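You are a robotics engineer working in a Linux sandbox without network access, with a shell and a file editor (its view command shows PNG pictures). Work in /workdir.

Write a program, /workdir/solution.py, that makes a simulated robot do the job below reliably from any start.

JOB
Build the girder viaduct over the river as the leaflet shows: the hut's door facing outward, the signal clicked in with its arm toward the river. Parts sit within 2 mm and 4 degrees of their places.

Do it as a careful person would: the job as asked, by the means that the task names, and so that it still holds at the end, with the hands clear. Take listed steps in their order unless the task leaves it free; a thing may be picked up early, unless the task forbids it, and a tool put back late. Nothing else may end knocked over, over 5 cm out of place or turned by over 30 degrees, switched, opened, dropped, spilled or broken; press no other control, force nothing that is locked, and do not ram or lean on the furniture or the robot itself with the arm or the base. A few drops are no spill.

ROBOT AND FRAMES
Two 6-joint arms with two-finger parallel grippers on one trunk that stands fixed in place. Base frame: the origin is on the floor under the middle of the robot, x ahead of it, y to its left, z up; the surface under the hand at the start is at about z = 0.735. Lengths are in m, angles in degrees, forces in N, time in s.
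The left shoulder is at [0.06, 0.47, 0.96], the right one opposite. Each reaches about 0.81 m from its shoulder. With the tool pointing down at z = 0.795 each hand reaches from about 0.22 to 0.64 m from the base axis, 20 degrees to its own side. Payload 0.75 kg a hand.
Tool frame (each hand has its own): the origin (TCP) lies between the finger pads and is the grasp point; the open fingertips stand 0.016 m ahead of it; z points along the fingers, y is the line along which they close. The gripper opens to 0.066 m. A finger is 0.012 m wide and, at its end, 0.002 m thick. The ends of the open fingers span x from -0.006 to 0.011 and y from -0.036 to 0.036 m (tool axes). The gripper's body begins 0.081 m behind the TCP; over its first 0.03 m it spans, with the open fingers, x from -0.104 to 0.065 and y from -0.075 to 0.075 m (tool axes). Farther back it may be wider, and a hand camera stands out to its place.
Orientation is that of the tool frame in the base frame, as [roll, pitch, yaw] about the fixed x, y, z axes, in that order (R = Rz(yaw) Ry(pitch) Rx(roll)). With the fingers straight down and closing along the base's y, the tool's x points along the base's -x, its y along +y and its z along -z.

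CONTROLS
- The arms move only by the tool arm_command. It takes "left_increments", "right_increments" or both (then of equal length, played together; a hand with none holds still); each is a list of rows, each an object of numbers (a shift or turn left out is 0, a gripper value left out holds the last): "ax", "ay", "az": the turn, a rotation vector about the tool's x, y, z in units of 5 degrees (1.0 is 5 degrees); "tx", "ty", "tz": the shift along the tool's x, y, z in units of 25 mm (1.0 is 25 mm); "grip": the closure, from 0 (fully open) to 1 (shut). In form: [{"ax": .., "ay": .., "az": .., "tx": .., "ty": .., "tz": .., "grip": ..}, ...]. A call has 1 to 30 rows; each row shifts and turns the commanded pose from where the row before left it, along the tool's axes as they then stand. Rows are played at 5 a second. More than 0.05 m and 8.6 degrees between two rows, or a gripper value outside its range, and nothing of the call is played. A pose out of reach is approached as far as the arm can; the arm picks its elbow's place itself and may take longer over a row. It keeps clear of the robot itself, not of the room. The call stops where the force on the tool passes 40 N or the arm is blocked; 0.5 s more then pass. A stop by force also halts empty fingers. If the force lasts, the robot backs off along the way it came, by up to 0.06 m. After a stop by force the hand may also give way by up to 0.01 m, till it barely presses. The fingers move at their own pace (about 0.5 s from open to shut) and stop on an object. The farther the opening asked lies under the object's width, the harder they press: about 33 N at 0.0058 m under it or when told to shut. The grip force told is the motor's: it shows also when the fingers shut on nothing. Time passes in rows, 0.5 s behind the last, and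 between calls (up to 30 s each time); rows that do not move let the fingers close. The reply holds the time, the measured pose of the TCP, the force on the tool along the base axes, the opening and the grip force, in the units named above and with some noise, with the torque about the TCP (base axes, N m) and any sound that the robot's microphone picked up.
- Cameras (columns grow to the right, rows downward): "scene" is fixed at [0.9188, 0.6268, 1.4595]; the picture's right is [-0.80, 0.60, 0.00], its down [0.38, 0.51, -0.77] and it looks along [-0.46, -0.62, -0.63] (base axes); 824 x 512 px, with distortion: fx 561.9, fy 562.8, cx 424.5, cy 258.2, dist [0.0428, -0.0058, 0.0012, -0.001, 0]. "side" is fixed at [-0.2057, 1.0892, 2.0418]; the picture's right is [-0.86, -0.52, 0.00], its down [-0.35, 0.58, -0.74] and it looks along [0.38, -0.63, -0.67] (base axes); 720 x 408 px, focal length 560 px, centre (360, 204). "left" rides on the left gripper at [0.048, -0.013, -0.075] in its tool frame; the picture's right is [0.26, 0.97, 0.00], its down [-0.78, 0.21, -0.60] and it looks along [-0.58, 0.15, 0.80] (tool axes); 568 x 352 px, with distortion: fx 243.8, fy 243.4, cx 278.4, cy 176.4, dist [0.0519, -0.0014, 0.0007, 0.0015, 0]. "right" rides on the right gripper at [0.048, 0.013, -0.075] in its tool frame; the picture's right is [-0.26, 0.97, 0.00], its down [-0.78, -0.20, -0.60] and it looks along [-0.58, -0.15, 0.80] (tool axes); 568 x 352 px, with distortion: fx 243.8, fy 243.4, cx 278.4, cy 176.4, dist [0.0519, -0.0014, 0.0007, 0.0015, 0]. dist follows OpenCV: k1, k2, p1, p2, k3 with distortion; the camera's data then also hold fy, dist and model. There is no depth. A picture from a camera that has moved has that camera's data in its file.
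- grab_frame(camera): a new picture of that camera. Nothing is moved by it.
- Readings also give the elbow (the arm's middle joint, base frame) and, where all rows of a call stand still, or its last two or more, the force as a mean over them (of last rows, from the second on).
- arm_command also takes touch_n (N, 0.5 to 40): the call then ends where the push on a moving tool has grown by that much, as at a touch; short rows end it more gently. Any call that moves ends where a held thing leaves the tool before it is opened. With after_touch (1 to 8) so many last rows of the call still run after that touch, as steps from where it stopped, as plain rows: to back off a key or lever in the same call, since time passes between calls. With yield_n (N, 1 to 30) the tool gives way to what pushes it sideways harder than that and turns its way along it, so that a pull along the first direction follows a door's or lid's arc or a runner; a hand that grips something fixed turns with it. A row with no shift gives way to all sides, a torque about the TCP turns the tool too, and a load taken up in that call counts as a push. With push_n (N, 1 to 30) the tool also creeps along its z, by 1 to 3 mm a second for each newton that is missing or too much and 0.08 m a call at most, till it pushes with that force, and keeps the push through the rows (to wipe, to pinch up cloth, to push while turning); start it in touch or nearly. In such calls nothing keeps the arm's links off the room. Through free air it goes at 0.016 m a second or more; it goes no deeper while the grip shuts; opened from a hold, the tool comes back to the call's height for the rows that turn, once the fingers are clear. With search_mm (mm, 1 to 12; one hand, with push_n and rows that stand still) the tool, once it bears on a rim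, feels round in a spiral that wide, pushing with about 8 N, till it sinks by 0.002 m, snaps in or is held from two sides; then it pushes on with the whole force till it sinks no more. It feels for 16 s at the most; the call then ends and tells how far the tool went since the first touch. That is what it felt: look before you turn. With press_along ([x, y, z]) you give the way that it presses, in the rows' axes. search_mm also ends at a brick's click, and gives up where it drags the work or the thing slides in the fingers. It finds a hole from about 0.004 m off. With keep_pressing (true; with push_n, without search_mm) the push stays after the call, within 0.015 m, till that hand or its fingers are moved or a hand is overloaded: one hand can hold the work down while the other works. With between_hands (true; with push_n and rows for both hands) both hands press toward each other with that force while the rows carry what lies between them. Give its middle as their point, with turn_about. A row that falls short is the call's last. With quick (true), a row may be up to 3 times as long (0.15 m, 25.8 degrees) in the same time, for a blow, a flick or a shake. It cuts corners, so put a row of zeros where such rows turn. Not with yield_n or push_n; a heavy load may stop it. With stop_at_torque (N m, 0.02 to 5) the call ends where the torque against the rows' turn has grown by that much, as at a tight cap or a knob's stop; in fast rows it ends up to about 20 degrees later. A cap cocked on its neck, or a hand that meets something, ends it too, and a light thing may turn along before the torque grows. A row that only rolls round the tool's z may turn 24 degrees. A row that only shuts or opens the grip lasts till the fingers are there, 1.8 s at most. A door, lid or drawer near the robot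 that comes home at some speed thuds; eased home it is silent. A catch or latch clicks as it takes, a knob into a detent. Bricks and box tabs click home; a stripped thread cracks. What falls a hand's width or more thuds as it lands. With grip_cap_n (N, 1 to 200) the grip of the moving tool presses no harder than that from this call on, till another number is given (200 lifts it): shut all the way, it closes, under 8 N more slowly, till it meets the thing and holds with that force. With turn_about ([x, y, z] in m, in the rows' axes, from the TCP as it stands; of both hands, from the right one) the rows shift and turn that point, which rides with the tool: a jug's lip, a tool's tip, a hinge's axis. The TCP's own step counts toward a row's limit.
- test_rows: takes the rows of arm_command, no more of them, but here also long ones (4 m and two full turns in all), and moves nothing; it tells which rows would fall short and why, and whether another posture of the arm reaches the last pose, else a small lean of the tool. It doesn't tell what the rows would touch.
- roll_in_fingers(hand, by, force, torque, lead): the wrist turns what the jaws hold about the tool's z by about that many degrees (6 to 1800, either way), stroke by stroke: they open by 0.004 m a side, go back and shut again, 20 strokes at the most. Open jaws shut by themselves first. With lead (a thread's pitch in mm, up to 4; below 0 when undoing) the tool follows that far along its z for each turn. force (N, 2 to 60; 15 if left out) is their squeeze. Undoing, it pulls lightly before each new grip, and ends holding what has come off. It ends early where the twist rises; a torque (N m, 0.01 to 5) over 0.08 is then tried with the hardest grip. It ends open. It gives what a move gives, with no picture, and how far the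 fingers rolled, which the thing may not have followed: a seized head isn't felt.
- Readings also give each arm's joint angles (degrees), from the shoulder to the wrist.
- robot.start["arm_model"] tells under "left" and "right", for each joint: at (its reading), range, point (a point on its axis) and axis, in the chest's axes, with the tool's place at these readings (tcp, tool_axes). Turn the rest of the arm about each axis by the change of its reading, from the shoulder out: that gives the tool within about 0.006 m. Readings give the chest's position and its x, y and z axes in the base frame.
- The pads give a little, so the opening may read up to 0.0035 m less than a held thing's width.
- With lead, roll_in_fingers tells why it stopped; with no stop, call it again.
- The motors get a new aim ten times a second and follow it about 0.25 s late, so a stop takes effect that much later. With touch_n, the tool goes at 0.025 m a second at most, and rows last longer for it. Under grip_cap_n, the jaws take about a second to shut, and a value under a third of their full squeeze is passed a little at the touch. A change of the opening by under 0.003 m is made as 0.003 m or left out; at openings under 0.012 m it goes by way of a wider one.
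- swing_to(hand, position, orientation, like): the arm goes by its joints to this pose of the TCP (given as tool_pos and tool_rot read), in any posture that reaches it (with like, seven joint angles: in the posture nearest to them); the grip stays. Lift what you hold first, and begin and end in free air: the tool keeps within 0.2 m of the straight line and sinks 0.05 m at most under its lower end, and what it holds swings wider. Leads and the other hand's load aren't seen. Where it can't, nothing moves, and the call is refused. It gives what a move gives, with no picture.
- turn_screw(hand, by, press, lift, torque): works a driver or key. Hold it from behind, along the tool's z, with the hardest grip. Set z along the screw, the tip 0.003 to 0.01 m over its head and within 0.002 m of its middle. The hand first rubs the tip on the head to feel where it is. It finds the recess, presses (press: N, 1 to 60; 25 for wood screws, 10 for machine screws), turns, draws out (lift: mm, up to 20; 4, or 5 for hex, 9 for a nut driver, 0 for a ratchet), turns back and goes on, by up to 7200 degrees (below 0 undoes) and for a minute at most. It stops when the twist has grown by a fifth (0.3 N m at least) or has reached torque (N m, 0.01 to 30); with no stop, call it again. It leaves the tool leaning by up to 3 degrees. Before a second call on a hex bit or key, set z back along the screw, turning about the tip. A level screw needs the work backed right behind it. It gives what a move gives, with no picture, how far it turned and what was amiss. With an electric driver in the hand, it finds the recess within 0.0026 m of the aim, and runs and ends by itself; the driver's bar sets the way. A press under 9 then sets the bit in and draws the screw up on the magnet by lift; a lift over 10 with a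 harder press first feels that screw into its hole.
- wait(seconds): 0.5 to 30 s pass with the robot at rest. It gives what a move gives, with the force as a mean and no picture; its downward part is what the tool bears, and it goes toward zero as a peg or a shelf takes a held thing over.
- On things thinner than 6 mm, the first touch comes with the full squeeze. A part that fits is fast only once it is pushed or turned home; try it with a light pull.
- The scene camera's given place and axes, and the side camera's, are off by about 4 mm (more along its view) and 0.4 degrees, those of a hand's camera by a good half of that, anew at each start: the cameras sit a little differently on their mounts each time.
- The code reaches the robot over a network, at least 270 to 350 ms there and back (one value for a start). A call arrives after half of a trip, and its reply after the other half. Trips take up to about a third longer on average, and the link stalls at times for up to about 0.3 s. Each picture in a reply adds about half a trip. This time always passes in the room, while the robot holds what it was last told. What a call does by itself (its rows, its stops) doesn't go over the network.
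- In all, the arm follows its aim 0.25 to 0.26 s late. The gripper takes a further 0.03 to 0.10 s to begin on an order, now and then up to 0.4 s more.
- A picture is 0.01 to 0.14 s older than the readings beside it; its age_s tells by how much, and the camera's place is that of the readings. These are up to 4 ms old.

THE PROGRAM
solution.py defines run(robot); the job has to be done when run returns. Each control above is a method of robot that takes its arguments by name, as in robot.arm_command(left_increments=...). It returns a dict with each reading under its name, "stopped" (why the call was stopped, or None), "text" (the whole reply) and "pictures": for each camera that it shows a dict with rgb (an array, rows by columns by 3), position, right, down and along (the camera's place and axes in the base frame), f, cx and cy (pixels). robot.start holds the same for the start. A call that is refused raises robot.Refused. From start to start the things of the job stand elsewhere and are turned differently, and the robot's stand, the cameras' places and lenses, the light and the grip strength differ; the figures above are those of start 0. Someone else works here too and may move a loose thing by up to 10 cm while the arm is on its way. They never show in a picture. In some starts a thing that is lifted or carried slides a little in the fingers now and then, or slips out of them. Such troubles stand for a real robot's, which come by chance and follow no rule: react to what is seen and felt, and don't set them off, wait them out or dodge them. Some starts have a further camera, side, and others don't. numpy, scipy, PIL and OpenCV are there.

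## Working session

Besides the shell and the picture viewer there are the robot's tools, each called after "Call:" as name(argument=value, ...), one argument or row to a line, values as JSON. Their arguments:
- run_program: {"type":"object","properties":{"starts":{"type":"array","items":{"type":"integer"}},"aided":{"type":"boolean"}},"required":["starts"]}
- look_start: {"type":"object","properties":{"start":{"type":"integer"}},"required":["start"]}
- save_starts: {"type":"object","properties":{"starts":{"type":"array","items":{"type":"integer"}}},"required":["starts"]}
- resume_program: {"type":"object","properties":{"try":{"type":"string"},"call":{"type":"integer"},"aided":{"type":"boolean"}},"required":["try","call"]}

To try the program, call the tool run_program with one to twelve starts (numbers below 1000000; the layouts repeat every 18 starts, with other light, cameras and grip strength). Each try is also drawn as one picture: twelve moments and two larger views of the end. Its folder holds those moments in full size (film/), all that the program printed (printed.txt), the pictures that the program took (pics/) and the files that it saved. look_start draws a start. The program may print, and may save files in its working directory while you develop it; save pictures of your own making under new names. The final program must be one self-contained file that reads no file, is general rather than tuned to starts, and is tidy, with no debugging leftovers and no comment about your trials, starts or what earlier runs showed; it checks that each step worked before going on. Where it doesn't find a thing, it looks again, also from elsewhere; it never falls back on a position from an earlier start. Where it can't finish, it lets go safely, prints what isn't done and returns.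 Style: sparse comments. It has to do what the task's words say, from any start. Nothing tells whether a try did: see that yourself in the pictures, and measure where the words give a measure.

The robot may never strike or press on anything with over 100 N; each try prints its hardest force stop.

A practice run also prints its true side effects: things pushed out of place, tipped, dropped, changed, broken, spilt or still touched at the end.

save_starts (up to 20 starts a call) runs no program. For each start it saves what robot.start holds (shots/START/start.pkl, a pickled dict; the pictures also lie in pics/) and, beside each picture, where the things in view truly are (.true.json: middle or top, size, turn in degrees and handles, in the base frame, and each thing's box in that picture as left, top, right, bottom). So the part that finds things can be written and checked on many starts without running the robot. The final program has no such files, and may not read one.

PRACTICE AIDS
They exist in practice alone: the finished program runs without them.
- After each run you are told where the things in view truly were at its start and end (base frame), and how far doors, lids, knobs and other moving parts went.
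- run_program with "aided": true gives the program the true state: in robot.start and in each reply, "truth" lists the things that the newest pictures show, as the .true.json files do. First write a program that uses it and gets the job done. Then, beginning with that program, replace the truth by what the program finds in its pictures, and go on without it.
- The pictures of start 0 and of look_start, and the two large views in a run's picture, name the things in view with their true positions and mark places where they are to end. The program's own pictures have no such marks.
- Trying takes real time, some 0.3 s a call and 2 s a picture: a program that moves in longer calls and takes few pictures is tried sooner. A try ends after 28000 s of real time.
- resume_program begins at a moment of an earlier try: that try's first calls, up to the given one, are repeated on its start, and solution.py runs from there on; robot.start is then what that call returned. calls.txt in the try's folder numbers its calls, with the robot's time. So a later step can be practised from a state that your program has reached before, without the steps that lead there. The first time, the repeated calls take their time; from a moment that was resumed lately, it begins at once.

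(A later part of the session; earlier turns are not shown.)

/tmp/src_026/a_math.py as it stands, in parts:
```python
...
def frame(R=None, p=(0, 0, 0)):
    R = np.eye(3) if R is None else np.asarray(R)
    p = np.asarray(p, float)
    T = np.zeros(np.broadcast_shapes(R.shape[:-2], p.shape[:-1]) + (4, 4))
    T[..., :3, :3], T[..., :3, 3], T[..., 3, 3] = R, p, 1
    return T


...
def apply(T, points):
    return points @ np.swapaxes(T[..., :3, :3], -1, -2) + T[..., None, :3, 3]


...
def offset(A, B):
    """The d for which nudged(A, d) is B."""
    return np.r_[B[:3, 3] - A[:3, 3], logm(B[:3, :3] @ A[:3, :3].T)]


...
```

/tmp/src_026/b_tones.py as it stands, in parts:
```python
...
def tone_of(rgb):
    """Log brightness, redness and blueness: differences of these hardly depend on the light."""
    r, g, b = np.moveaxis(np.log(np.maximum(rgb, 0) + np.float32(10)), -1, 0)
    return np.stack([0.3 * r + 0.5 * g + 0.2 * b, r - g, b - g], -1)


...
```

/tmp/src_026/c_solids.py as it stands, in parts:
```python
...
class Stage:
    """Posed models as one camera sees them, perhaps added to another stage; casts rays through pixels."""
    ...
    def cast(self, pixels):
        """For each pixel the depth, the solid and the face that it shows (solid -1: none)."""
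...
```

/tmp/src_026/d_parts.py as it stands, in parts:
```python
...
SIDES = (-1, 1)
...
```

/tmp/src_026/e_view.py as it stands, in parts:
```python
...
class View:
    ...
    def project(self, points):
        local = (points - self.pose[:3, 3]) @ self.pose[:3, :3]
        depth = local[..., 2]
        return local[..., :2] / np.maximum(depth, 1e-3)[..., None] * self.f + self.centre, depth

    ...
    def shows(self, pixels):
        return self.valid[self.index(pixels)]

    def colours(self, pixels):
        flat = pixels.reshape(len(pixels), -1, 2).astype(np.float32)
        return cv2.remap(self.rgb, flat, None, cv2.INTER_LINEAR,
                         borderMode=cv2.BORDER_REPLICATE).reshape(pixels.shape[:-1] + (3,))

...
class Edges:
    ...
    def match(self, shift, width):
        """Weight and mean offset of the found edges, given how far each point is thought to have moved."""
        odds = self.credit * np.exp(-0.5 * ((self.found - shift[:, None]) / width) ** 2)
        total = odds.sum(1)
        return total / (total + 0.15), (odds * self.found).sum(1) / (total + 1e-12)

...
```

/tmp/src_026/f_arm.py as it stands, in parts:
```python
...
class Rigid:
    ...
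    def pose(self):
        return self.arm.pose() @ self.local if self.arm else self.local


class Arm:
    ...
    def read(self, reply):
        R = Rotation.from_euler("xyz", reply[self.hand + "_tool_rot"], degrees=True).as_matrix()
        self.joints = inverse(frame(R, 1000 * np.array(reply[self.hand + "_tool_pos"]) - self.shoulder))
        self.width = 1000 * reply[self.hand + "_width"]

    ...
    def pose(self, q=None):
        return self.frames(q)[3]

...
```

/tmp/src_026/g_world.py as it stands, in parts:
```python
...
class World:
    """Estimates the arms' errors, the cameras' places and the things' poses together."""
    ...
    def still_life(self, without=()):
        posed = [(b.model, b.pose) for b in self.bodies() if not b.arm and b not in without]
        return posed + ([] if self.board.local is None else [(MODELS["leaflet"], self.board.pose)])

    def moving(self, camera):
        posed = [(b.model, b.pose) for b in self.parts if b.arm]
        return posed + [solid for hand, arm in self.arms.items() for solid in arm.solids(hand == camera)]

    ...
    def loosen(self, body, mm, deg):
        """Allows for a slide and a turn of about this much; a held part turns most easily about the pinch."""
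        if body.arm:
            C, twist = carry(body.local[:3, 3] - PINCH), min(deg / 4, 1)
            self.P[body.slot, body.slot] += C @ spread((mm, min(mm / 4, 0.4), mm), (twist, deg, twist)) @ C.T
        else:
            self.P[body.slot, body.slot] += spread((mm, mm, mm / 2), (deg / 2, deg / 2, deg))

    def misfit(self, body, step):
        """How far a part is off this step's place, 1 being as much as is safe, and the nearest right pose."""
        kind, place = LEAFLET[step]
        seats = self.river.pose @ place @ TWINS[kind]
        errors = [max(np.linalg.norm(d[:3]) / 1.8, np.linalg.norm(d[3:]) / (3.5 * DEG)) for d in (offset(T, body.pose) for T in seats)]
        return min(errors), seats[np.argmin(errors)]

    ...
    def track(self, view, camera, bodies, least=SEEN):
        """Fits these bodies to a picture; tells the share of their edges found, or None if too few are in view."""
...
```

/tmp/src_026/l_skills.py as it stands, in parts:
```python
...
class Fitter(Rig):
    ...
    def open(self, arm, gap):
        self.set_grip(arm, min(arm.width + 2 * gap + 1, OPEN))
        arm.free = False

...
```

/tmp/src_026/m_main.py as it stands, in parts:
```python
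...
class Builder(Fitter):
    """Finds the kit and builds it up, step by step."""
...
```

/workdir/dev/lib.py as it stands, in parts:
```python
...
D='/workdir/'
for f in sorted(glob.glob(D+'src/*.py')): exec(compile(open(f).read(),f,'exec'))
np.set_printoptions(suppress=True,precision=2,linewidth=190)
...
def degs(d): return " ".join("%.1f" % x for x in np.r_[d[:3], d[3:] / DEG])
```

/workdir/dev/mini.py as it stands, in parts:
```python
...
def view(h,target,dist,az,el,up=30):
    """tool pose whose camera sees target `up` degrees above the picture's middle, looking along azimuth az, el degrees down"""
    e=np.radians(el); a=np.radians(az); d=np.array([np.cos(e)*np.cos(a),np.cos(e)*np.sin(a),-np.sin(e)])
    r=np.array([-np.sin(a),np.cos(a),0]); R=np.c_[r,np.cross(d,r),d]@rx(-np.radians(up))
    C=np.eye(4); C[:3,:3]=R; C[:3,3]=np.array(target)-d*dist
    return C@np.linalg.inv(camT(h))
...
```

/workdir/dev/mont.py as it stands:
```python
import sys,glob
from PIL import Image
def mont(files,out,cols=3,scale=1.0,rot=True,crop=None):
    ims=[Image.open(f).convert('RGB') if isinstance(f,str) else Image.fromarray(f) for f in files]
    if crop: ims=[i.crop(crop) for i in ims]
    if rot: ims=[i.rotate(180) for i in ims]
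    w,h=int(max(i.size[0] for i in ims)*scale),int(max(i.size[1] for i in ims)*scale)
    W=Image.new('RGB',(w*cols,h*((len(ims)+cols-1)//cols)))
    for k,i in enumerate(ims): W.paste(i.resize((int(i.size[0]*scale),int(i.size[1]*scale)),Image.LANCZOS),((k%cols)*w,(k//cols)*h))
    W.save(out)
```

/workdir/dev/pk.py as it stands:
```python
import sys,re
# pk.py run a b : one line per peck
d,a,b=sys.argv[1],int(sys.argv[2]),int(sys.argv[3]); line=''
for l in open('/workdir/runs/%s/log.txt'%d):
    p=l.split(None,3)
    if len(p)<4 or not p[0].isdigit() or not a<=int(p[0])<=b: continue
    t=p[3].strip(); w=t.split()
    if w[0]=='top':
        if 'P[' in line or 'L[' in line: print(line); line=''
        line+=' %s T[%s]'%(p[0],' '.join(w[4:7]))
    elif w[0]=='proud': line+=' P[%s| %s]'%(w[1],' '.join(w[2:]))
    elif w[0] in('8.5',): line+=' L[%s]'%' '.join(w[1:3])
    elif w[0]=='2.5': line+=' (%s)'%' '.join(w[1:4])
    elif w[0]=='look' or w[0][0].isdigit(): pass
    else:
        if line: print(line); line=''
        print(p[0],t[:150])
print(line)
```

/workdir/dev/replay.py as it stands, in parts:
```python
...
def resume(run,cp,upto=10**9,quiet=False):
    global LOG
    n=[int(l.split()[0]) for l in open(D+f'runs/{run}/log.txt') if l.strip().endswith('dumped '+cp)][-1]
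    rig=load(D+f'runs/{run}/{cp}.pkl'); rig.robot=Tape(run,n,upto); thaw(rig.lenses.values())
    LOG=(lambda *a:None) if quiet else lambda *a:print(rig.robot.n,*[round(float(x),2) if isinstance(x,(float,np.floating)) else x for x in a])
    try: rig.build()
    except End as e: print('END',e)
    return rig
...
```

View /tmp/v.png

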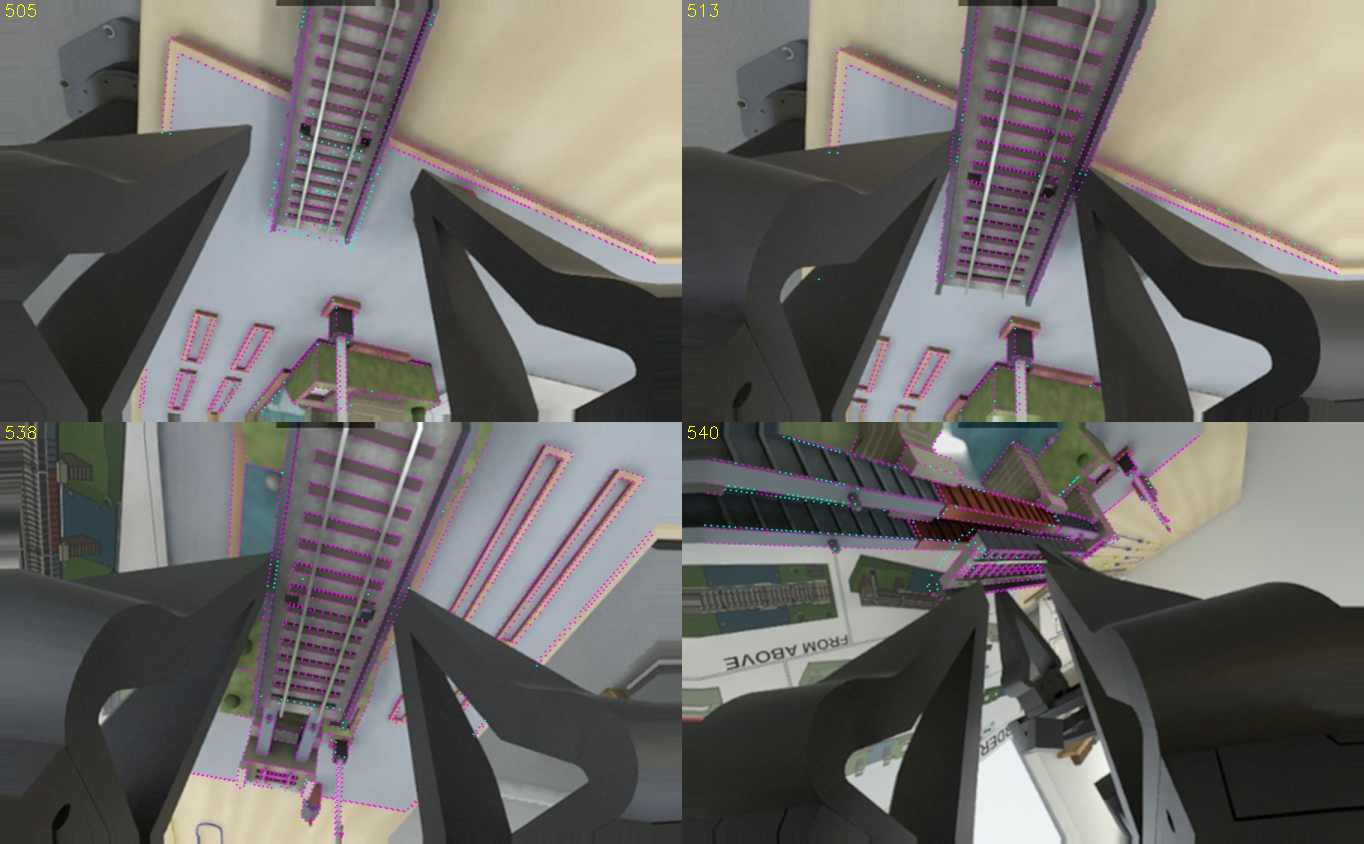

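```bash
cd /workdir && sed -i "s#glob.glob(D+'src/\*.py')#glob.glob(os.environ.get('SRC',D+'src')+'/*.py')#" dev/lib.py && cat > /tmp/alias.py <<'E'
import sys
exec(open('/workdir/dev/replay.py').read().split("if __name__")[0])
q0=World.question
def question(self,view,camera,body,keenly):
    q0(self,view,camera,body,keenly)
    if keenly and 'deck' in body.kind and body.step is None:
        import copy
        st=copy.deepcopy(self.rng.bit_generator.state); out=[]; dark=[]
        stage=Stage(view,self.still_life()+self.moving(camera))
        for k in (-1,0,1):
            before=self.P.copy(),body.local,body.support
            body.local=body.local@frame(None,(8*k,0,0)); self.loosen(body,0.3,0.3)
            self.track(view,camera,[body],np.inf); out.append(body.support or 0)
            self.P,body.local,body.support=before
            pts=apply(body.pose,np.array([(8*k+dx,s*14+dy,6.05) for s in SIDES for dx,dy in((0,0),(1,1),(-1,1),(1,-1),(-1,-1))]))
            px,dep=view.project(pts); hit=stage.cast(px)[0]; ok=view.shows(px)&(hit>dep-1)
            dark.append((tone_of(view.colours(px))[ok,0].mean() if ok.sum()>2 else np.nan))
        self.rng.bit_generator.state=st
        d=np.linalg.norm(body.pose[:3,3]-view.pose[:3,3])
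        print(run,RIG[0].robot.n if RIG else '',camera[0],body.kind[:5],'own' if body.arm and body.arm.hand==camera else 'spot' if body.arm else 'loose','d%.0f'%d,'sup %.2f'%out[1],'dsup %+.3f %+.3f'%(out[0]-out[1],out[2]-out[1]),'ddark %+.2f %+.2f'%(dark[0]-dark[1],dark[2]-dark[1]),flush=True)
World.question=question
RIG=[]
l0=load
def load(f):
    r=l0(f); RIG[:]=[r]; return r
Builder.inspect=lambda s:None
for a in sys.argv[1:]:
    run,cp,upto=a.split(':')
    resume('026_start'+run,cp,int(upto),True)
E
for s in 36 37 40 41 42 43 45 47; do echo $s $(grep "dumped s1[0-3]" runs/026_start$s/log.txt | awk '{print $1}'); done
export OMP_NUM_THREADS=1 SRC=/tmp/src_026; (python /tmp/alias.py 42:s10:560 37:s10:640 40:s10:630 > /tmp/a1.txt 2>&1 & python /tmp/alias.py 36:s11:860 41:s10:620 45:s10:700 > /tmp/a2.txt 2>&1; wait); cat /tmp/a1.txt /tmp/a2.txt | cut -c1-120
```

```text
36 609 693 1915 1971
37 450 479 539 572
40 464 497 554 602
41 419 502 564 600
42 500 901 965 1011
43 589 621 675 710
45 518 549 620 684
47 571 603 687
42 505 l long  loose d137 sup 0.65 dsup -0.023 +0.011 ddark -1.10 +0.02
42 513 l long  own d107 sup 0.81 dsup +0.008 -0.005 ddark -0.88 +0.09
42 517 l long  own d107 sup 0.81 dsup +0.011 -0.008 ddark -0.78 +0.15
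42 526 l long  own d107 sup 0.82 dsup +0.012 -0.005 ddark -0.78 +0.11
42 538 l long  own d107 sup 0.82 dsup +0.013 -0.004 ddark -0.75 +0.13
42 540 r long  spot d208 sup 0.68 dsup +0.061 -0.065 ddark +nan +nan
42 548 l long  own d107 sup 0.82 dsup +0.011 -0.006 ddark -0.75 +0.13
42 550 r long  spot d207 sup 0.68 dsup +0.074 -0.046 ddark +nan +nan
42 558 l long  own d107 sup 0.82 dsup +0.011 -0.005 ddark -0.75 +0.13
42 560 r long  spot d207 sup 0.68 dsup +0.071 -0.056 ddark +nan +nan
END upto
37 456 l long  loose d134 sup 0.81 dsup -0.046 -0.001 ddark +1.19 +1.17
37 464 l long  own d105 sup 0.82 dsup -0.064 -0.041 ddark +0.86 +0.76
37 467 l long  own d105 sup 0.81 dsup -0.053 -0.030 ddark +0.75 +0.66
37 475 l long  own d105 sup 0.81 dsup -0.052 -0.034 ddark +0.79 +0.72
37 482 r short loose d151 sup 0.83 dsup -0.058 -0.061 ddark +0.98 +0.88
37 486 r short loose d151 sup 0.82 dsup -0.076 -0.127 ddark +0.91 +0.95
37 491 r short loose d154 sup 0.80 dsup -0.062 -0.094 ddark +0.59 +0.61
37 499 r short own d124 sup 0.79 dsup -0.060 -0.128 ddark +nan +0.17
37 503 r short own d124 sup 0.75 dsup -0.054 -0.122 ddark +nan +0.11
37 507 l short spot d135 sup 0.81 dsup -0.061 -0.022 ddark +0.08 +0.02
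37 518 l short own d109 sup 0.83 dsup -0.065 -0.015 ddark +0.05 +0.05
37 521 l short own d108 sup 0.82 dsup -0.044 -0.020 ddark +0.31 +0.44
37 528 l short own d108 sup 0.82 dsup -0.066 -0.017 ddark +0.72 +0.83
37 531 l short own d108 sup 0.82 dsup -0.059 -0.019 ddark +1.04 +1.15
37 535 l short own d109 sup 0.82 dsup -0.049 -0.021 ddark +1.10 +1.20
END diverged at 537: wait vs arm_command
40 469 l long  loose d138 sup 0.85 dsup -0.010 -0.042 ddark +1.37 +1.39
40 477 l long  own d109 sup 0.84 dsup -0.008 -0.030 ddark +0.28 +0.20
40 481 l long  own d109 sup 0.83 dsup -0.009 -0.032 ddark +0.61 +0.36
40 490 l long  own d109 sup 0.83 dsup -0.011 -0.035 ddark +1.30 +1.02
40 493 l long  own d109 sup 0.83 dsup -0.009 -0.031 ddark +1.08 +0.80
40 503 r short loose d146 sup 0.80 dsup -0.074 -0.106 ddark +0.88 +0.94
40 511 r short own d120 sup 0.76 dsup -0.059 -0.105 ddark +1.22 +1.01
40 516 r short own d120 sup 0.79 dsup -0.076 -0.120 ddark +1.30 +1.14
40 520 l short spot d161 sup 0.82 dsup -0.059 -0.056 ddark +0.94 +0.91
40 533 l short own d110 sup 0.82 dsup -0.100 -0.078 ddark +0.34 +0.56
40 536 l short own d110 sup 0.83 dsup -0.080 -0.070 ddark +0.75 +0.94
40 543 l short own d110 sup 0.82 dsup -0.067 -0.061 ddark +0.87 +1.07
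40 546 l short own d110 sup 0.80 dsup -0.063 -0.056 ddark +1.02 +1.21
40 550 l short own d110 sup 0.82 dsup -0.069 -0.043 ddark +0.93 +1.13
40 559 r short loose d133 sup 0.82 dsup -0.060 -0.095 ddark +1.37 +1.49
40 567 r short own d103 sup 0.77 dsup -0.067 -0.067 ddark +1.20 +1.68
40 570 r short own d103 sup 0.77 dsup -0.072 -0.069 ddark +1.25 +1.51
40 577 r short own d103 sup 0.77 dsup -0.071 -0.061 ddark +1.15 +1.45
40 580 r short own d103 sup 0.78 dsup -0.070 -0.070 ddark +1.32 +1.61
40 585 r short own d103 sup 0.78 dsup -0.075 -0.067 ddark +1.19 +1.47
40 591 r short own d103 sup 0.77 dsup -0.070 -0.061 ddark +1.18 +1.45
40 594 r short own d103 sup 0.77 dsup -0.076 -0.066 ddark +1.23 +1.51
40 598 r short own d104 sup 0.78 dsup -0.069 -0.079 ddark +1.00 +1.24
END upto
36 697 r short loose d147 sup 0.82 dsup -0.034 -0.090 ddark +0.73 +0.70
36 705 r short own d106 sup 0.83 dsup -0.019 -0.087 ddark +0.41 +0.30
36 709 r short own d106 sup 0.81 dsup -0.015 -0.068 ddark -0.04 -0.17
36 713 l short spot d166 sup 0.79 dsup -0.094 -0.073 ddark +0.52 +0.29
36 726 l short own d112 sup 0.77 dsup -0.172 -0.085 ddark +nan +nan
36 729 l short own d112 sup 0.75 dsup -0.132 -0.077 ddark +nan +nan
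36 736 l short own d112 sup 0.75 dsup -0.130 -0.062 ddark +nan +nan
36 739 l short own d112 sup 0.75 dsup -0.117 -0.061 ddark +nan +nan
36 744 l short own d112 sup 0.75 dsup -0.143 -0.067 ddark +nan +nan
36 750 l short own d112 sup 0.74 dsup -0.113 -0.058 ddark +nan +nan
36 753 l short own d112 sup 0.75 dsup -0.131 -0.063 ddark +nan +nan
36 757 l short own d112 sup 0.76 dsup -0.093 -0.063 ddark +nan +nan
36 764 l short own d112 sup 0.75 dsup -0.136 -0.071 ddark +nan +nan
36 766 r short spot d209 sup 0.76 dsup -0.029 -0.040 ddark +nan +nan
36 772 l short own d112 sup 0.74 dsup -0.120 -0.058 ddark +nan +nan
36 774 r short spot d212 sup 0.77 dsup -0.037 -0.040 ddark +0.15 +0.17
36 777 l short own d112 sup 0.74 dsup -0.096 -0.055 ddark +nan +nan
36 779 r short spot d213 sup 0.79 dsup -0.046 -0.039 ddark +0.22 +0.28
36 783 l short own d112 sup 0.75 dsup -0.126 -0.076 ddark +nan +nan
36 785 r short spot d208 sup 0.77 dsup -0.029 -0.053 ddark +nan +nan
36 791 l short own d112 sup 0.74 dsup -0.111 -0.063 ddark +nan +nan
36 793 r short spot d212 sup 0.78 dsup -0.046 -0.054 ddark +0.10 +0.18
36 796 l short own d112 sup 0.74 dsup -0.110 -0.055 ddark +nan +nan
36 798 r short spot d212 sup 0.78 dsup -0.039 -0.050 ddark +0.13 +0.17
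36 803 l short own d112 sup 0.75 dsup -0.124 -0.073 ddark +nan +nan
36 805 r short spot d208 sup 0.77 dsup -0.022 -0.050 ddark +nan +nan
36 811 l short own d112 sup 0.75 dsup -0.132 -0.060 ddark +nan +nan
36 813 r short spot d211 sup 0.77 dsup -0.035 -0.038 ddark +0.15 +0.17
36 816 l short own d112 sup 0.74 dsup -0.099 -0.056 ddark +nan +nan
36 818 r short spot d212 sup 0.77 dsup -0.049 -0.039 ddark +0.23 +0.27
36 823 l short own d112 sup 0.75 dsup -0.111 -0.071 ddark +nan +nan
36 825 r short spot d207 sup 0.78 dsup -0.032 -0.054 ddark +nan +nan
36 831 l short own d112 sup 0.75 dsup -0.113 -0.057 ddark +nan +nan
36 833 r short spot d212 sup 0.78 dsup -0.044 -0.042 ddark +0.09 +0.11
36 836 l short own d112 sup 0.75 dsup -0.119 -0.058 ddark +nan +nan
36 838 r short spot d211 sup 0.78 dsup -0.044 -0.048 ddark +0.23 +0.30
36 842 l short own d112 sup 0.75 dsup -0.126 -0.075 ddark +nan +nan
36 844 r short spot d206 sup 0.76 dsup -0.020 -0.037 ddark +nan +nan
36 850 l short own d112 sup 0.74 dsup -0.131 -0.055 ddark +nan +nan
36 852 r short spot d211 sup 0.77 dsup -0.039 -0.043 ddark +0.19 +0.17
36 855 l short own d112 sup 0.75 dsup -0.099 -0.056 ddark +nan +nan
36 857 r short spot d212 sup 0.79 dsup -0.045 -0.039 ddark +0.23 +0.28
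END upto
41 474 l long  loose d143 sup 0.83 dsup -0.013 -0.039 ddark +1.22 +1.18
41 482 l long  own d111 sup 0.80 dsup -0.007 -0.035 ddark +0.20 -0.09
41 486 l long  own d111 sup 0.79 dsup -0.007 -0.030 ddark +0.50 +0.22
41 495 l long  own d111 sup 0.80 dsup -0.014 -0.036 ddark +1.26 +1.00
41 498 l long  own d111 sup 0.80 dsup -0.010 -0.031 ddark +1.09 +0.83
41 508 r short loose d133 sup 0.83 dsup -0.037 -0.052 ddark +1.88 +1.86
41 516 r short own d102 sup 0.80 dsup -0.012 -0.055 ddark +0.75 +0.75
41 521 r short own d102 sup 0.80 dsup -0.012 -0.053 ddark +0.15 +0.02
41 525 l short spot d173 sup 0.79 dsup -0.091 -0.039 ddark +nan +nan
41 540 l short own d105 sup 0.75 dsup -0.216 -0.279 ddark +nan +nan
41 543 l short own d106 sup 0.74 dsup -0.147 -0.281 ddark +nan +nan
41 550 l short own d106 sup 0.74 dsup -0.242 -0.280 ddark +nan +nan
41 553 l short own d106 sup 0.73 dsup -0.233 -0.266 ddark +nan +nan
41 557 l short own d106 sup 0.75 dsup -0.111 -0.207 ddark +nan +nan
41 560 l short own d106 sup 0.74 dsup -0.093 -0.184 ddark +nan +nan
41 570 r short loose d135 sup 0.84 dsup -0.026 -0.065 ddark +1.13 +1.15
41 578 r short own d104 sup 0.83 dsup -0.030 -0.052 ddark +0.48 +0.47
41 582 r short own d107 sup 0.80 dsup -0.023 -0.042 ddark +0.26 -0.16
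41 589 r short own d108 sup 0.80 dsup -0.019 -0.035 ddark +0.75 +0.35
41 592 r short own d108 sup 0.81 dsup -0.031 -0.039 ddark +1.32 +0.91
41 596 r short own d108 sup 0.81 dsup -0.024 -0.036 ddark +1.36 +0.92
END upto
45 524 l long  loose d141 sup 0.81 dsup -0.093 -0.082 ddark +nan +nan
45 532 l long  own d114 sup 0.76 dsup -0.122 -0.077 ddark +nan +nan
45 537 l long  own d114 sup 0.76 dsup -0.113 -0.079 ddark +nan +nan
45 545 l long  own d114 sup 0.76 dsup -0.106 -0.078 ddark +nan +nan
45 554 r short loose d134 sup 0.84 dsup -0.030 -0.083 ddark +0.99 +1.00
45 562 r short own d103 sup 0.83 dsup -0.016 -0.056 ddark +0.25 +0.28
45 566 r short own d103 sup 0.81 dsup -0.014 -0.049 ddark +0.32 +0.21
45 570 l short spot d170 sup 0.81 dsup -0.108 -0.049 ddark +nan +nan
45 585 l short own d102 sup 0.76 dsup -0.285 -0.270 ddark +nan +nan
45 588 l short own d102 sup 0.76 dsup -0.242 -0.207 ddark +nan +nan
45 595 l short own d102 sup 0.76 dsup -0.252 -0.191 ddark +nan +nan
45 598 l short own d102 sup 0.76 dsup -0.256 -0.170 ddark +nan +nan
45 603 l short own d102 sup 0.76 dsup -0.247 -0.179 ddark +nan +nan
45 609 l short own d102 sup 0.76 dsup -0.257 -0.186 ddark +nan +nan
45 612 l short own d102 sup 0.77 dsup -0.266 -0.184 ddark +nan +nan
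45 616 l short own d102 sup 0.77 dsup -0.208 -0.196 ddark +nan +nan
45 626 r short loose d133 sup 0.84 dsup -0.063 -0.080 ddark +1.08 +1.15
45 634 r short own d106 sup 0.83 dsup -0.057 -0.060 ddark +0.20 +0.24
45 638 r short own d105 sup 0.80 dsup -0.045 -0.061 ddark +0.15 -0.25
45 643 r short own d105 sup 0.79 dsup -0.044 -0.039 ddark +0.28 -0.13
45 651 r short own d105 sup 0.79 dsup -0.045 -0.052 ddark +0.48 +0.05
45 653 l short spot d212 sup 0.76 dsup -0.097 -0.029 ddark +nan +nan
45 660 r short own d105 sup 0.80 dsup -0.050 -0.045 ddark +0.82 +0.41
45 662 l short spot d220 sup 0.74 dsup -0.047 -0.047 ddark +0.59 +0.27
45 665 r short own d105 sup 0.80 dsup -0.054 -0.049 ddark +1.03 +0.62
45 667 l short spot d221 sup 0.75 dsup -0.054 -0.055 ddark +0.60 +0.33
45 671 r short own d105 sup 0.80 dsup -0.044 -0.048 ddark +1.45 +1.05
45 673 l short spot d225 sup 0.77 dsup -0.055 -0.054 ddark +0.65 +0.23
45 676 r short own d105 sup 0.80 dsup -0.047 -0.044 ddark +1.16 +0.75
45 678 l short spot d226 sup 0.75 dsup -0.046 -0.034 ddark +0.65 +0.31
END upto
```

```bash
cd /workdir; python dev/pk.py 026_start36 693 1920 | cut -c1-175 | awk 'NR<=22 || /PLAN|TROUBLE|IN |STOP|verified/' | head -60
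```

```text
693 verified long deck 1
693 misfit -0.7 -0.4 0.2 -0.1 0.1 0.2
693 dumped s11
693 PLAN [11] short deck  r w44 c[22, 0, 5] > l w44 c[-11, 0, 6] > lean 6 tilt 50 lee 5 elb 39 gap 7 cost 26.5
702 shut 42.9 44 [-0.1  0.1  0.3] 36.0
705 PLAN [11] short deck  r w43 c[22, 0, 5] > l w44 c[-11, 0, 6] > lean 6 tilt 50 lee 5 elb 39 gap 7 cost 25.5
720 shut 42.9 44.0 [0.8 0.5 0.1] 62.0
726 PLAN [11] short deck  l w43 c[-12, 0, 6] > lean 6 tilt 50 lee 5 elb 38 gap 7 cost 14.3
 730 T[0.0 0.2 -0.2] L[-0.0 -0.1] (-0.5 -0.2 5.7)
 744 T[0.1 0.5 -0.0] L[0.1 -0.2] (-0.8 -0.3 4.5) P[4.88| -0.7 -0.3 4.7 0.0 0.3 -0.1]
 766 T[-0.1 -0.9 0.3] L[0.1 -0.4]
 785 T[-0.2 -0.4 0.0] L[1.0 -0.3] (0.1 -0.3 7.6)
 805 T[-0.3 -0.2 0.1] L[0.3 -0.4] (-0.4 -0.3 6.5)
 825 T[-0.3 -0.6 -0.0] L[0.4 -0.2]
 844 T[-0.3 -0.5 -0.2] L[-0.7 -0.5] (-0.3 -0.7 7.5)
 864 T[-0.3 -0.8 -0.2] L[0.2 0.3] (0.3 -0.2 6.8)
 884 T[-0.3 -0.4 -0.0] L[0.5 -1.0] (-1.8 -0.1 3.0) P[4.22| -1.9 -0.2 3.8 -0.2 -0.7 -0.5] P[5.19| -1.9 -0.3 4.7 -0.3 -0.7 -0.3]
 913 T[-0.0 -0.5 0.3] L[1.1 -0.3]
 931 T[-0.3 -0.5 -0.1] L[0.8 0.1] (-0.6 0.3 4.6) P[5.59| -0.5 -0.1 5.0 -0.3 -0.9 -0.1]
 955 T[-0.4 -0.6 0.0] L[1.2 -0.5] (0.7 -0.9 9.7)
 975 T[-0.5 -0.6 -0.1] L[0.4 -0.3] (-0.6 -0.5 4.0) P[4.63| -0.8 -0.3 4.0 -0.3 -1.0 -0.0] P[4.82| -1.0 -0.4 4.0 -0.5 -1.1 -0.2] P[4.77| -0.9 -0.5 3.9 -0.5 -1.3 -0.1]
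 1009 T[-0.4 -0.6 -0.1]
1011 TROUBLE the short deck does not go in
1018 verified short girder 2
1024 verified short girder 2
1024 PLAN [11] short deck  l w43 c[-11, 0, 6] > lean 6 tilt 51 lee 5 elb 39 gap 7 cost 28.6
1289 TROUBLE the short deck does not go in
1295 verified short girder 2
1302 verified short girder 2
1302 PLAN [11] short deck  l w43 c[-11, 0, 7] > r w44 c[22, 0, 5] > l w44 c[0, 0, 6] > lean 6 tilt 50 lee 3 elb 36 gap 7 cost 43.3
1323 PLAN [11] short deck  r w43 c[21, 0, 6] > l w44 c[0, 0, 6] > lean 6 tilt 50 lee 3 elb 36 gap 7 cost 31.8
1342 PLAN [11] short deck  l w43 c[0, 0, 7] > lean 6 tilt 50 lee 3 elb 35 gap 7 cost 22.1
1597 TROUBLE the short deck does not go in
1603 verified short girder 2
1609 verified short girder 2
1609 PLAN [11] short deck aside l w43 c[0, 0, 7] > r w44 c[22, 0, 6] > lean 0 tilt 20 lee 22 elb 85 gap 7 cost 13.8
1629 PLAN [11] short deck aside r w43 c[22, 0, 7] > lean 0 tilt 20 lee 25 elb 83 gap 7 cost 0.1
1649 verified short girder 2
1649 PLAN [11] short deck  r w44 c[-11, 0, 6] > l w44 c[11, 0, 6] > lean 6 tilt 50 lee 5 elb 38 gap 7 cost 26.4
1661 PLAN [11] short deck  r w43 c[-11, 0, 5] > l w44 c[11, 0, 6] > lean 6 tilt 50 lee 5 elb 38 gap 7 cost 26.4
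1682 PLAN [11] short deck  l w43 c[11, 0, 4] > lean 6 tilt 50 lee 5 elb 38 gap 7 cost 14.5
1909 IN short deck after 12 trim [0.4 0.1 0. ]
1915 verified short deck 1
1915 PLAN [12] short deck  r w44 c[-22, 0, 6] > lean 0 tilt 30 lee 14 elb 47 gap 7 cost 10.5
```

```bash
cd /workdir && cat > /tmp/sc.py <<'E'
import sys,re,numpy as np
import matplotlib; matplotlib.use('Agg'); import matplotlib.pyplot as P
E
python /tmp/sc.py 2>&1 | tail -1; python - <<'E'
import re
for run,a,b in (('026_start36',726,1910),('024_start18',769,1800)):
    rows=[];cur=None
    for l in open(f'/workdir/runs/{run}/log.txt'):
        w=l.split()
        if len(w)<5 or not w[0].isdigit() or not a<=int(w[0])<=b: continue
        if w[3]=='PLAN' and cur: rows.append(cur); cur=None; rows.append(None)
        if w[3]=='top':
            if cur and len(cur)>1: rows.append(cur)
            cur={'n':w[0]}
        elif cur is not None and re.match(r'^[0-9.]+$',w[3]): cur[w[3]]=list(map(float,w[4:10]))
    rows.append(cur)
    print(run)
    out=[]
    for r in rows:
        if r and '2.5' in r: out.append((r['2.5'][2],r['n'],r['6'][:3],r['2.5']))
    for z,n,p6,p2 in sorted(out): print(' ',n,p6,p2)
    print('  no try:',sum(1 for r in rows if r and '2.5' not in r))
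E
SRC=/tmp/src_026 python - <<'E'
exec(open('/workdir/dev/lib.py').read())
for r in ('026_start36','024_start18'):
  for s in ('s11','s12'):
    w=load(D+f'runs/{r}/{s}.pkl').world
    print(r,s,[(b.step,degs(offset(w.misfit(b,b.step)[1],b.pose))) for b in w.parts if b.step in (6,7,10,11)])
E
```

```text
ModuleNotFoundError: No module named 'matplotlib'
026_start36
  1890 [0.2, -0.3, 6.7] [-1.1, 0.1, 2.5, 0.2, -0.7, -0.3]
  884 [-0.8, -0.5, 6.3] [-1.8, -0.1, 3.0, -0.2, -0.7, -0.3]
  1253 [0.7, 0.2, 8.6] [-0.8, 0.6, 3.6, -0.2, -0.8, -0.2]
  1360 [-1.2, -0.2, 3.4] [-1.2, -0.2, 3.6, 0.4, 0.6, 0.1]
  1709 [-1.1, 0.2, 4.0] [-1.2, 0.2, 3.9, -0.6, -1.1, 0.0]
  975 [0.9, -0.7, 9.1] [-0.6, -0.5, 4.0, -0.5, -1.2, -0.0]
  1044 [-0.1, -0.1, 7.7] [-0.7, 0.3, 4.3, 0.0, 0.7, -0.0]
  1068 [-0.0, -0.4, 7.9] [-0.9, -0.4, 4.4, -0.1, -1.1, -0.1]
  1217 [0.6, -0.6, 9.1] [-0.5, 0.2, 4.4, 0.0, -1.0, -0.1]
  1179 [-0.2, 0.1, 5.3] [-0.6, -0.1, 4.5, 0.0, -0.7, 0.2]
  1754 [-0.2, -0.3, 7.1] [-0.7, -0.1, 4.5, 0.4, -0.1, 0.1]
  744 [0.1, -0.5, 9.2] [-0.8, -0.3, 4.5, -0.1, 0.2, -0.1]
  1846 [-0.9, -0.0, 4.4] [-0.9, -0.1, 4.6, -0.0, -0.4, -0.1]
  931 [0.6, 0.1, 9.2] [-0.6, 0.3, 4.6, -0.4, -1.0, -0.0]
  1346 [-0.8, -0.2, 6.3] [-1.0, -0.5, 5.0, 0.2, 0.5, 0.1]
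  1403 [-0.9, -0.7, 5.7] [-0.7, -0.9, 5.0, -0.1, -1.1, -0.1]
  1734 [0.2, -0.7, 9.9] [-0.8, 0.1, 5.4, -0.0, -0.3, 0.2]
  1538 [-0.1, -0.2, 8.5] [-0.7, -0.1, 5.5, -0.4, -1.0, -0.1]
  730 [-0.4, -0.1, 7.6] [-0.5, -0.2, 5.7, 0.6, 0.0, 0.1]
  1030 [-0.0, -0.4, 8.0] [-0.3, -0.3, 6.1, -0.0, 0.2, 0.1]
  805 [-0.6, -0.1, 7.1] [-0.4, -0.3, 6.5, -0.2, -0.8, -0.1]
  1423 [-0.2, -0.2, 7.5] [-0.5, -0.3, 6.6, -0.3, -1.0, -0.0]
  864 [-0.0, 0.1, 8.0] [0.3, -0.2, 6.8, -0.3, -1.3, -0.3]
  1518 [-0.1, -0.7, 6.5] [0.3, -1.0, 7.0, -0.3, -1.1, 0.1]
  1825 [0.1, -0.2, 8.9] [0.2, -0.6, 7.5, -0.1, -0.6, 0.1]
  844 [-0.5, -0.8, 8.6] [-0.3, -0.7, 7.5, -0.3, -0.9, -0.2]
  785 [-0.3, -0.1, 7.7] [0.1, -0.3, 7.6, -0.2, -1.1, -0.1]
  1805 [0.4, -1.0, 9.4] [0.8, -0.9, 8.1, -0.6, -0.9, 0.1]
  1870 [0.1, -0.2, 8.6] [0.9, -0.5, 8.9, -0.2, -0.8, -0.3]
  955 [0.4, -0.2, 9.5] [0.7, -0.9, 9.7, -1.0, -1.8, -0.2]
  no try: 24
024_start18
  1781 [-0.7, -0.1, 4.6] [-1.8, 0.2, 2.0, 0.1, -0.3, -0.5]
  1215 [-0.1, -0.6, 8.0] [-1.6, 0.2, 2.4, -0.2, -0.9, -0.1]
  1284 [0.2, -0.1, 7.2] [-1.5, 0.5, 2.5, -0.7, -0.7, -0.2]
  1592 [0.1, -0.7, 8.1] [-2.1, -0.3, 2.5, -0.5, -0.6, -0.0]
  773 [-1.4, -0.4, 4.3] [-1.8, -0.3, 3.5, 0.1, 0.9, -0.1]
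  792 [-1.6, 0.3, 3.4] [-1.6, 0.3, 3.7, 0.0, 0.8, 0.2]
  980 [-0.3, -0.8, 6.5] [-1.1, -0.6, 4.3, -0.5, -0.7, -0.2]
  1023 [0.1, -0.5, 8.1] [-1.1, -0.1, 4.5, -0.0, -0.4, -0.6]
  1544 [-0.6, -0.1, 4.9] [-0.5, -0.2, 5.0, -0.6, -0.5, -0.1]
  1697 [-0.6, -0.9, 7.0] [-0.9, -0.6, 5.0, -0.2, -0.4, -0.1]
  877 [-0.2, -0.0, 7.2] [-0.4, 0.6, 5.0, -0.1, -0.8, -0.2]
  1452 [0.1, -0.9, 8.7] [-0.3, -0.5, 5.3, -0.0, -0.4, 0.2]
  1620 [-0.4, -0.8, 7.1] [-0.6, -0.6, 5.3, -0.3, -0.7, -0.3]
  1176 [0.5, -0.4, 9.9] [-0.6, 0.1, 5.5, 0.0, 0.2, -0.1]
  1244 [-1.4, -0.8, 5.4] [-1.3, -0.8, 5.6, -0.3, -0.8, 0.1]
  1566 [-0.2, 0.4, 6.6] [-0.3, 0.5, 5.7, -0.4, -0.7, 0.0]
  1490 [-0.6, -0.7, 7.0] [-0.7, -0.7, 5.9, -0.1, -0.3, -0.1]
  1060 [-0.3, -0.5, 9.1] [-0.9, -0.0, 6.0, -0.3, -0.5, -0.3]
  953 [-0.1, 0.3, 6.5] [0.1, 0.2, 6.1, -0.2, -0.6, -0.3]
  1162 [-0.7, 0.1, 6.3] [-0.7, 0.0, 6.3, 0.4, 0.6, 0.1]
  933 [0.3, -0.4, 9.1] [-0.5, -0.4, 6.3, -0.1, -0.7, -0.1]
  1318 [-0.5, -1.0, 6.9] [-0.1, -1.1, 6.6, -0.6, -1.1, 0.1]
  1737 [0.2, 0.4, 8.8] [0.5, 0.2, 7.2, -0.0, -0.5, -0.4]
  1264 [-0.6, -0.3, 7.2] [-0.3, -0.5, 7.7, 0.2, -0.8, -0.1]
  1195 [-0.6, -1.4, 9.8] [-0.9, -1.2, 7.9, -0.2, -1.0, 0.1]
  1414 [-0.1, -0.1, 9.0] [-0.1, -0.1, 7.9, 0.0, -0.4, 0.0]
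  857 [0.3, 0.1, 7.5] [0.9, -0.2, 8.0, -0.4, -0.9, -0.3]
  1524 [0.8, -1.5, 9.4] [1.4, -2.1, 8.1, -1.0, -1.2, -0.2]
  no try: 33
026_start36 s11 [(6, '-0.4 0.2 0.0 0.1 -0.2 -0.1'), (7, '-0.1 0.1 0.1 -0.1 -0.0 -0.2'), (10, '-0.7 -0.4 0.2 -0.1 0.1 0.2')]
026_start36 s12 [(6, '0.0 0.0 0.0 0.3 -0.2 -0.1'), (7, '0.0 -0.3 -0.1 -0.2 0.1 -0.2'), (10, '-0.6 0.1 -0.2 0.3 -0.2 0.5'), (11, '0.4 -0.1 0.1 -0.3 -0.1 -0.5')]
024_start18 s11 [(6, '-0.2 0.0 -0.0 -0.3 -0.7 -0.4'), (7, '0.2 0.3 0.1 0.0 -1.1 -0.1'), (10, '-0.3 -0.4 0.2 -0.0 0.2 0.5')]
024_start18 s12 [(6, '0.1 0.0 -0.0 -0.1 -1.0 0.2'), (7, '0.7 0.1 0.0 0.1 -1.8 0.0'), (10, '0.4 -0.2 -0.3 0.4 0.1 0.5'), (11, '0.0 0.0 -0.0 -0.3 -0.0 -0.6')]
```

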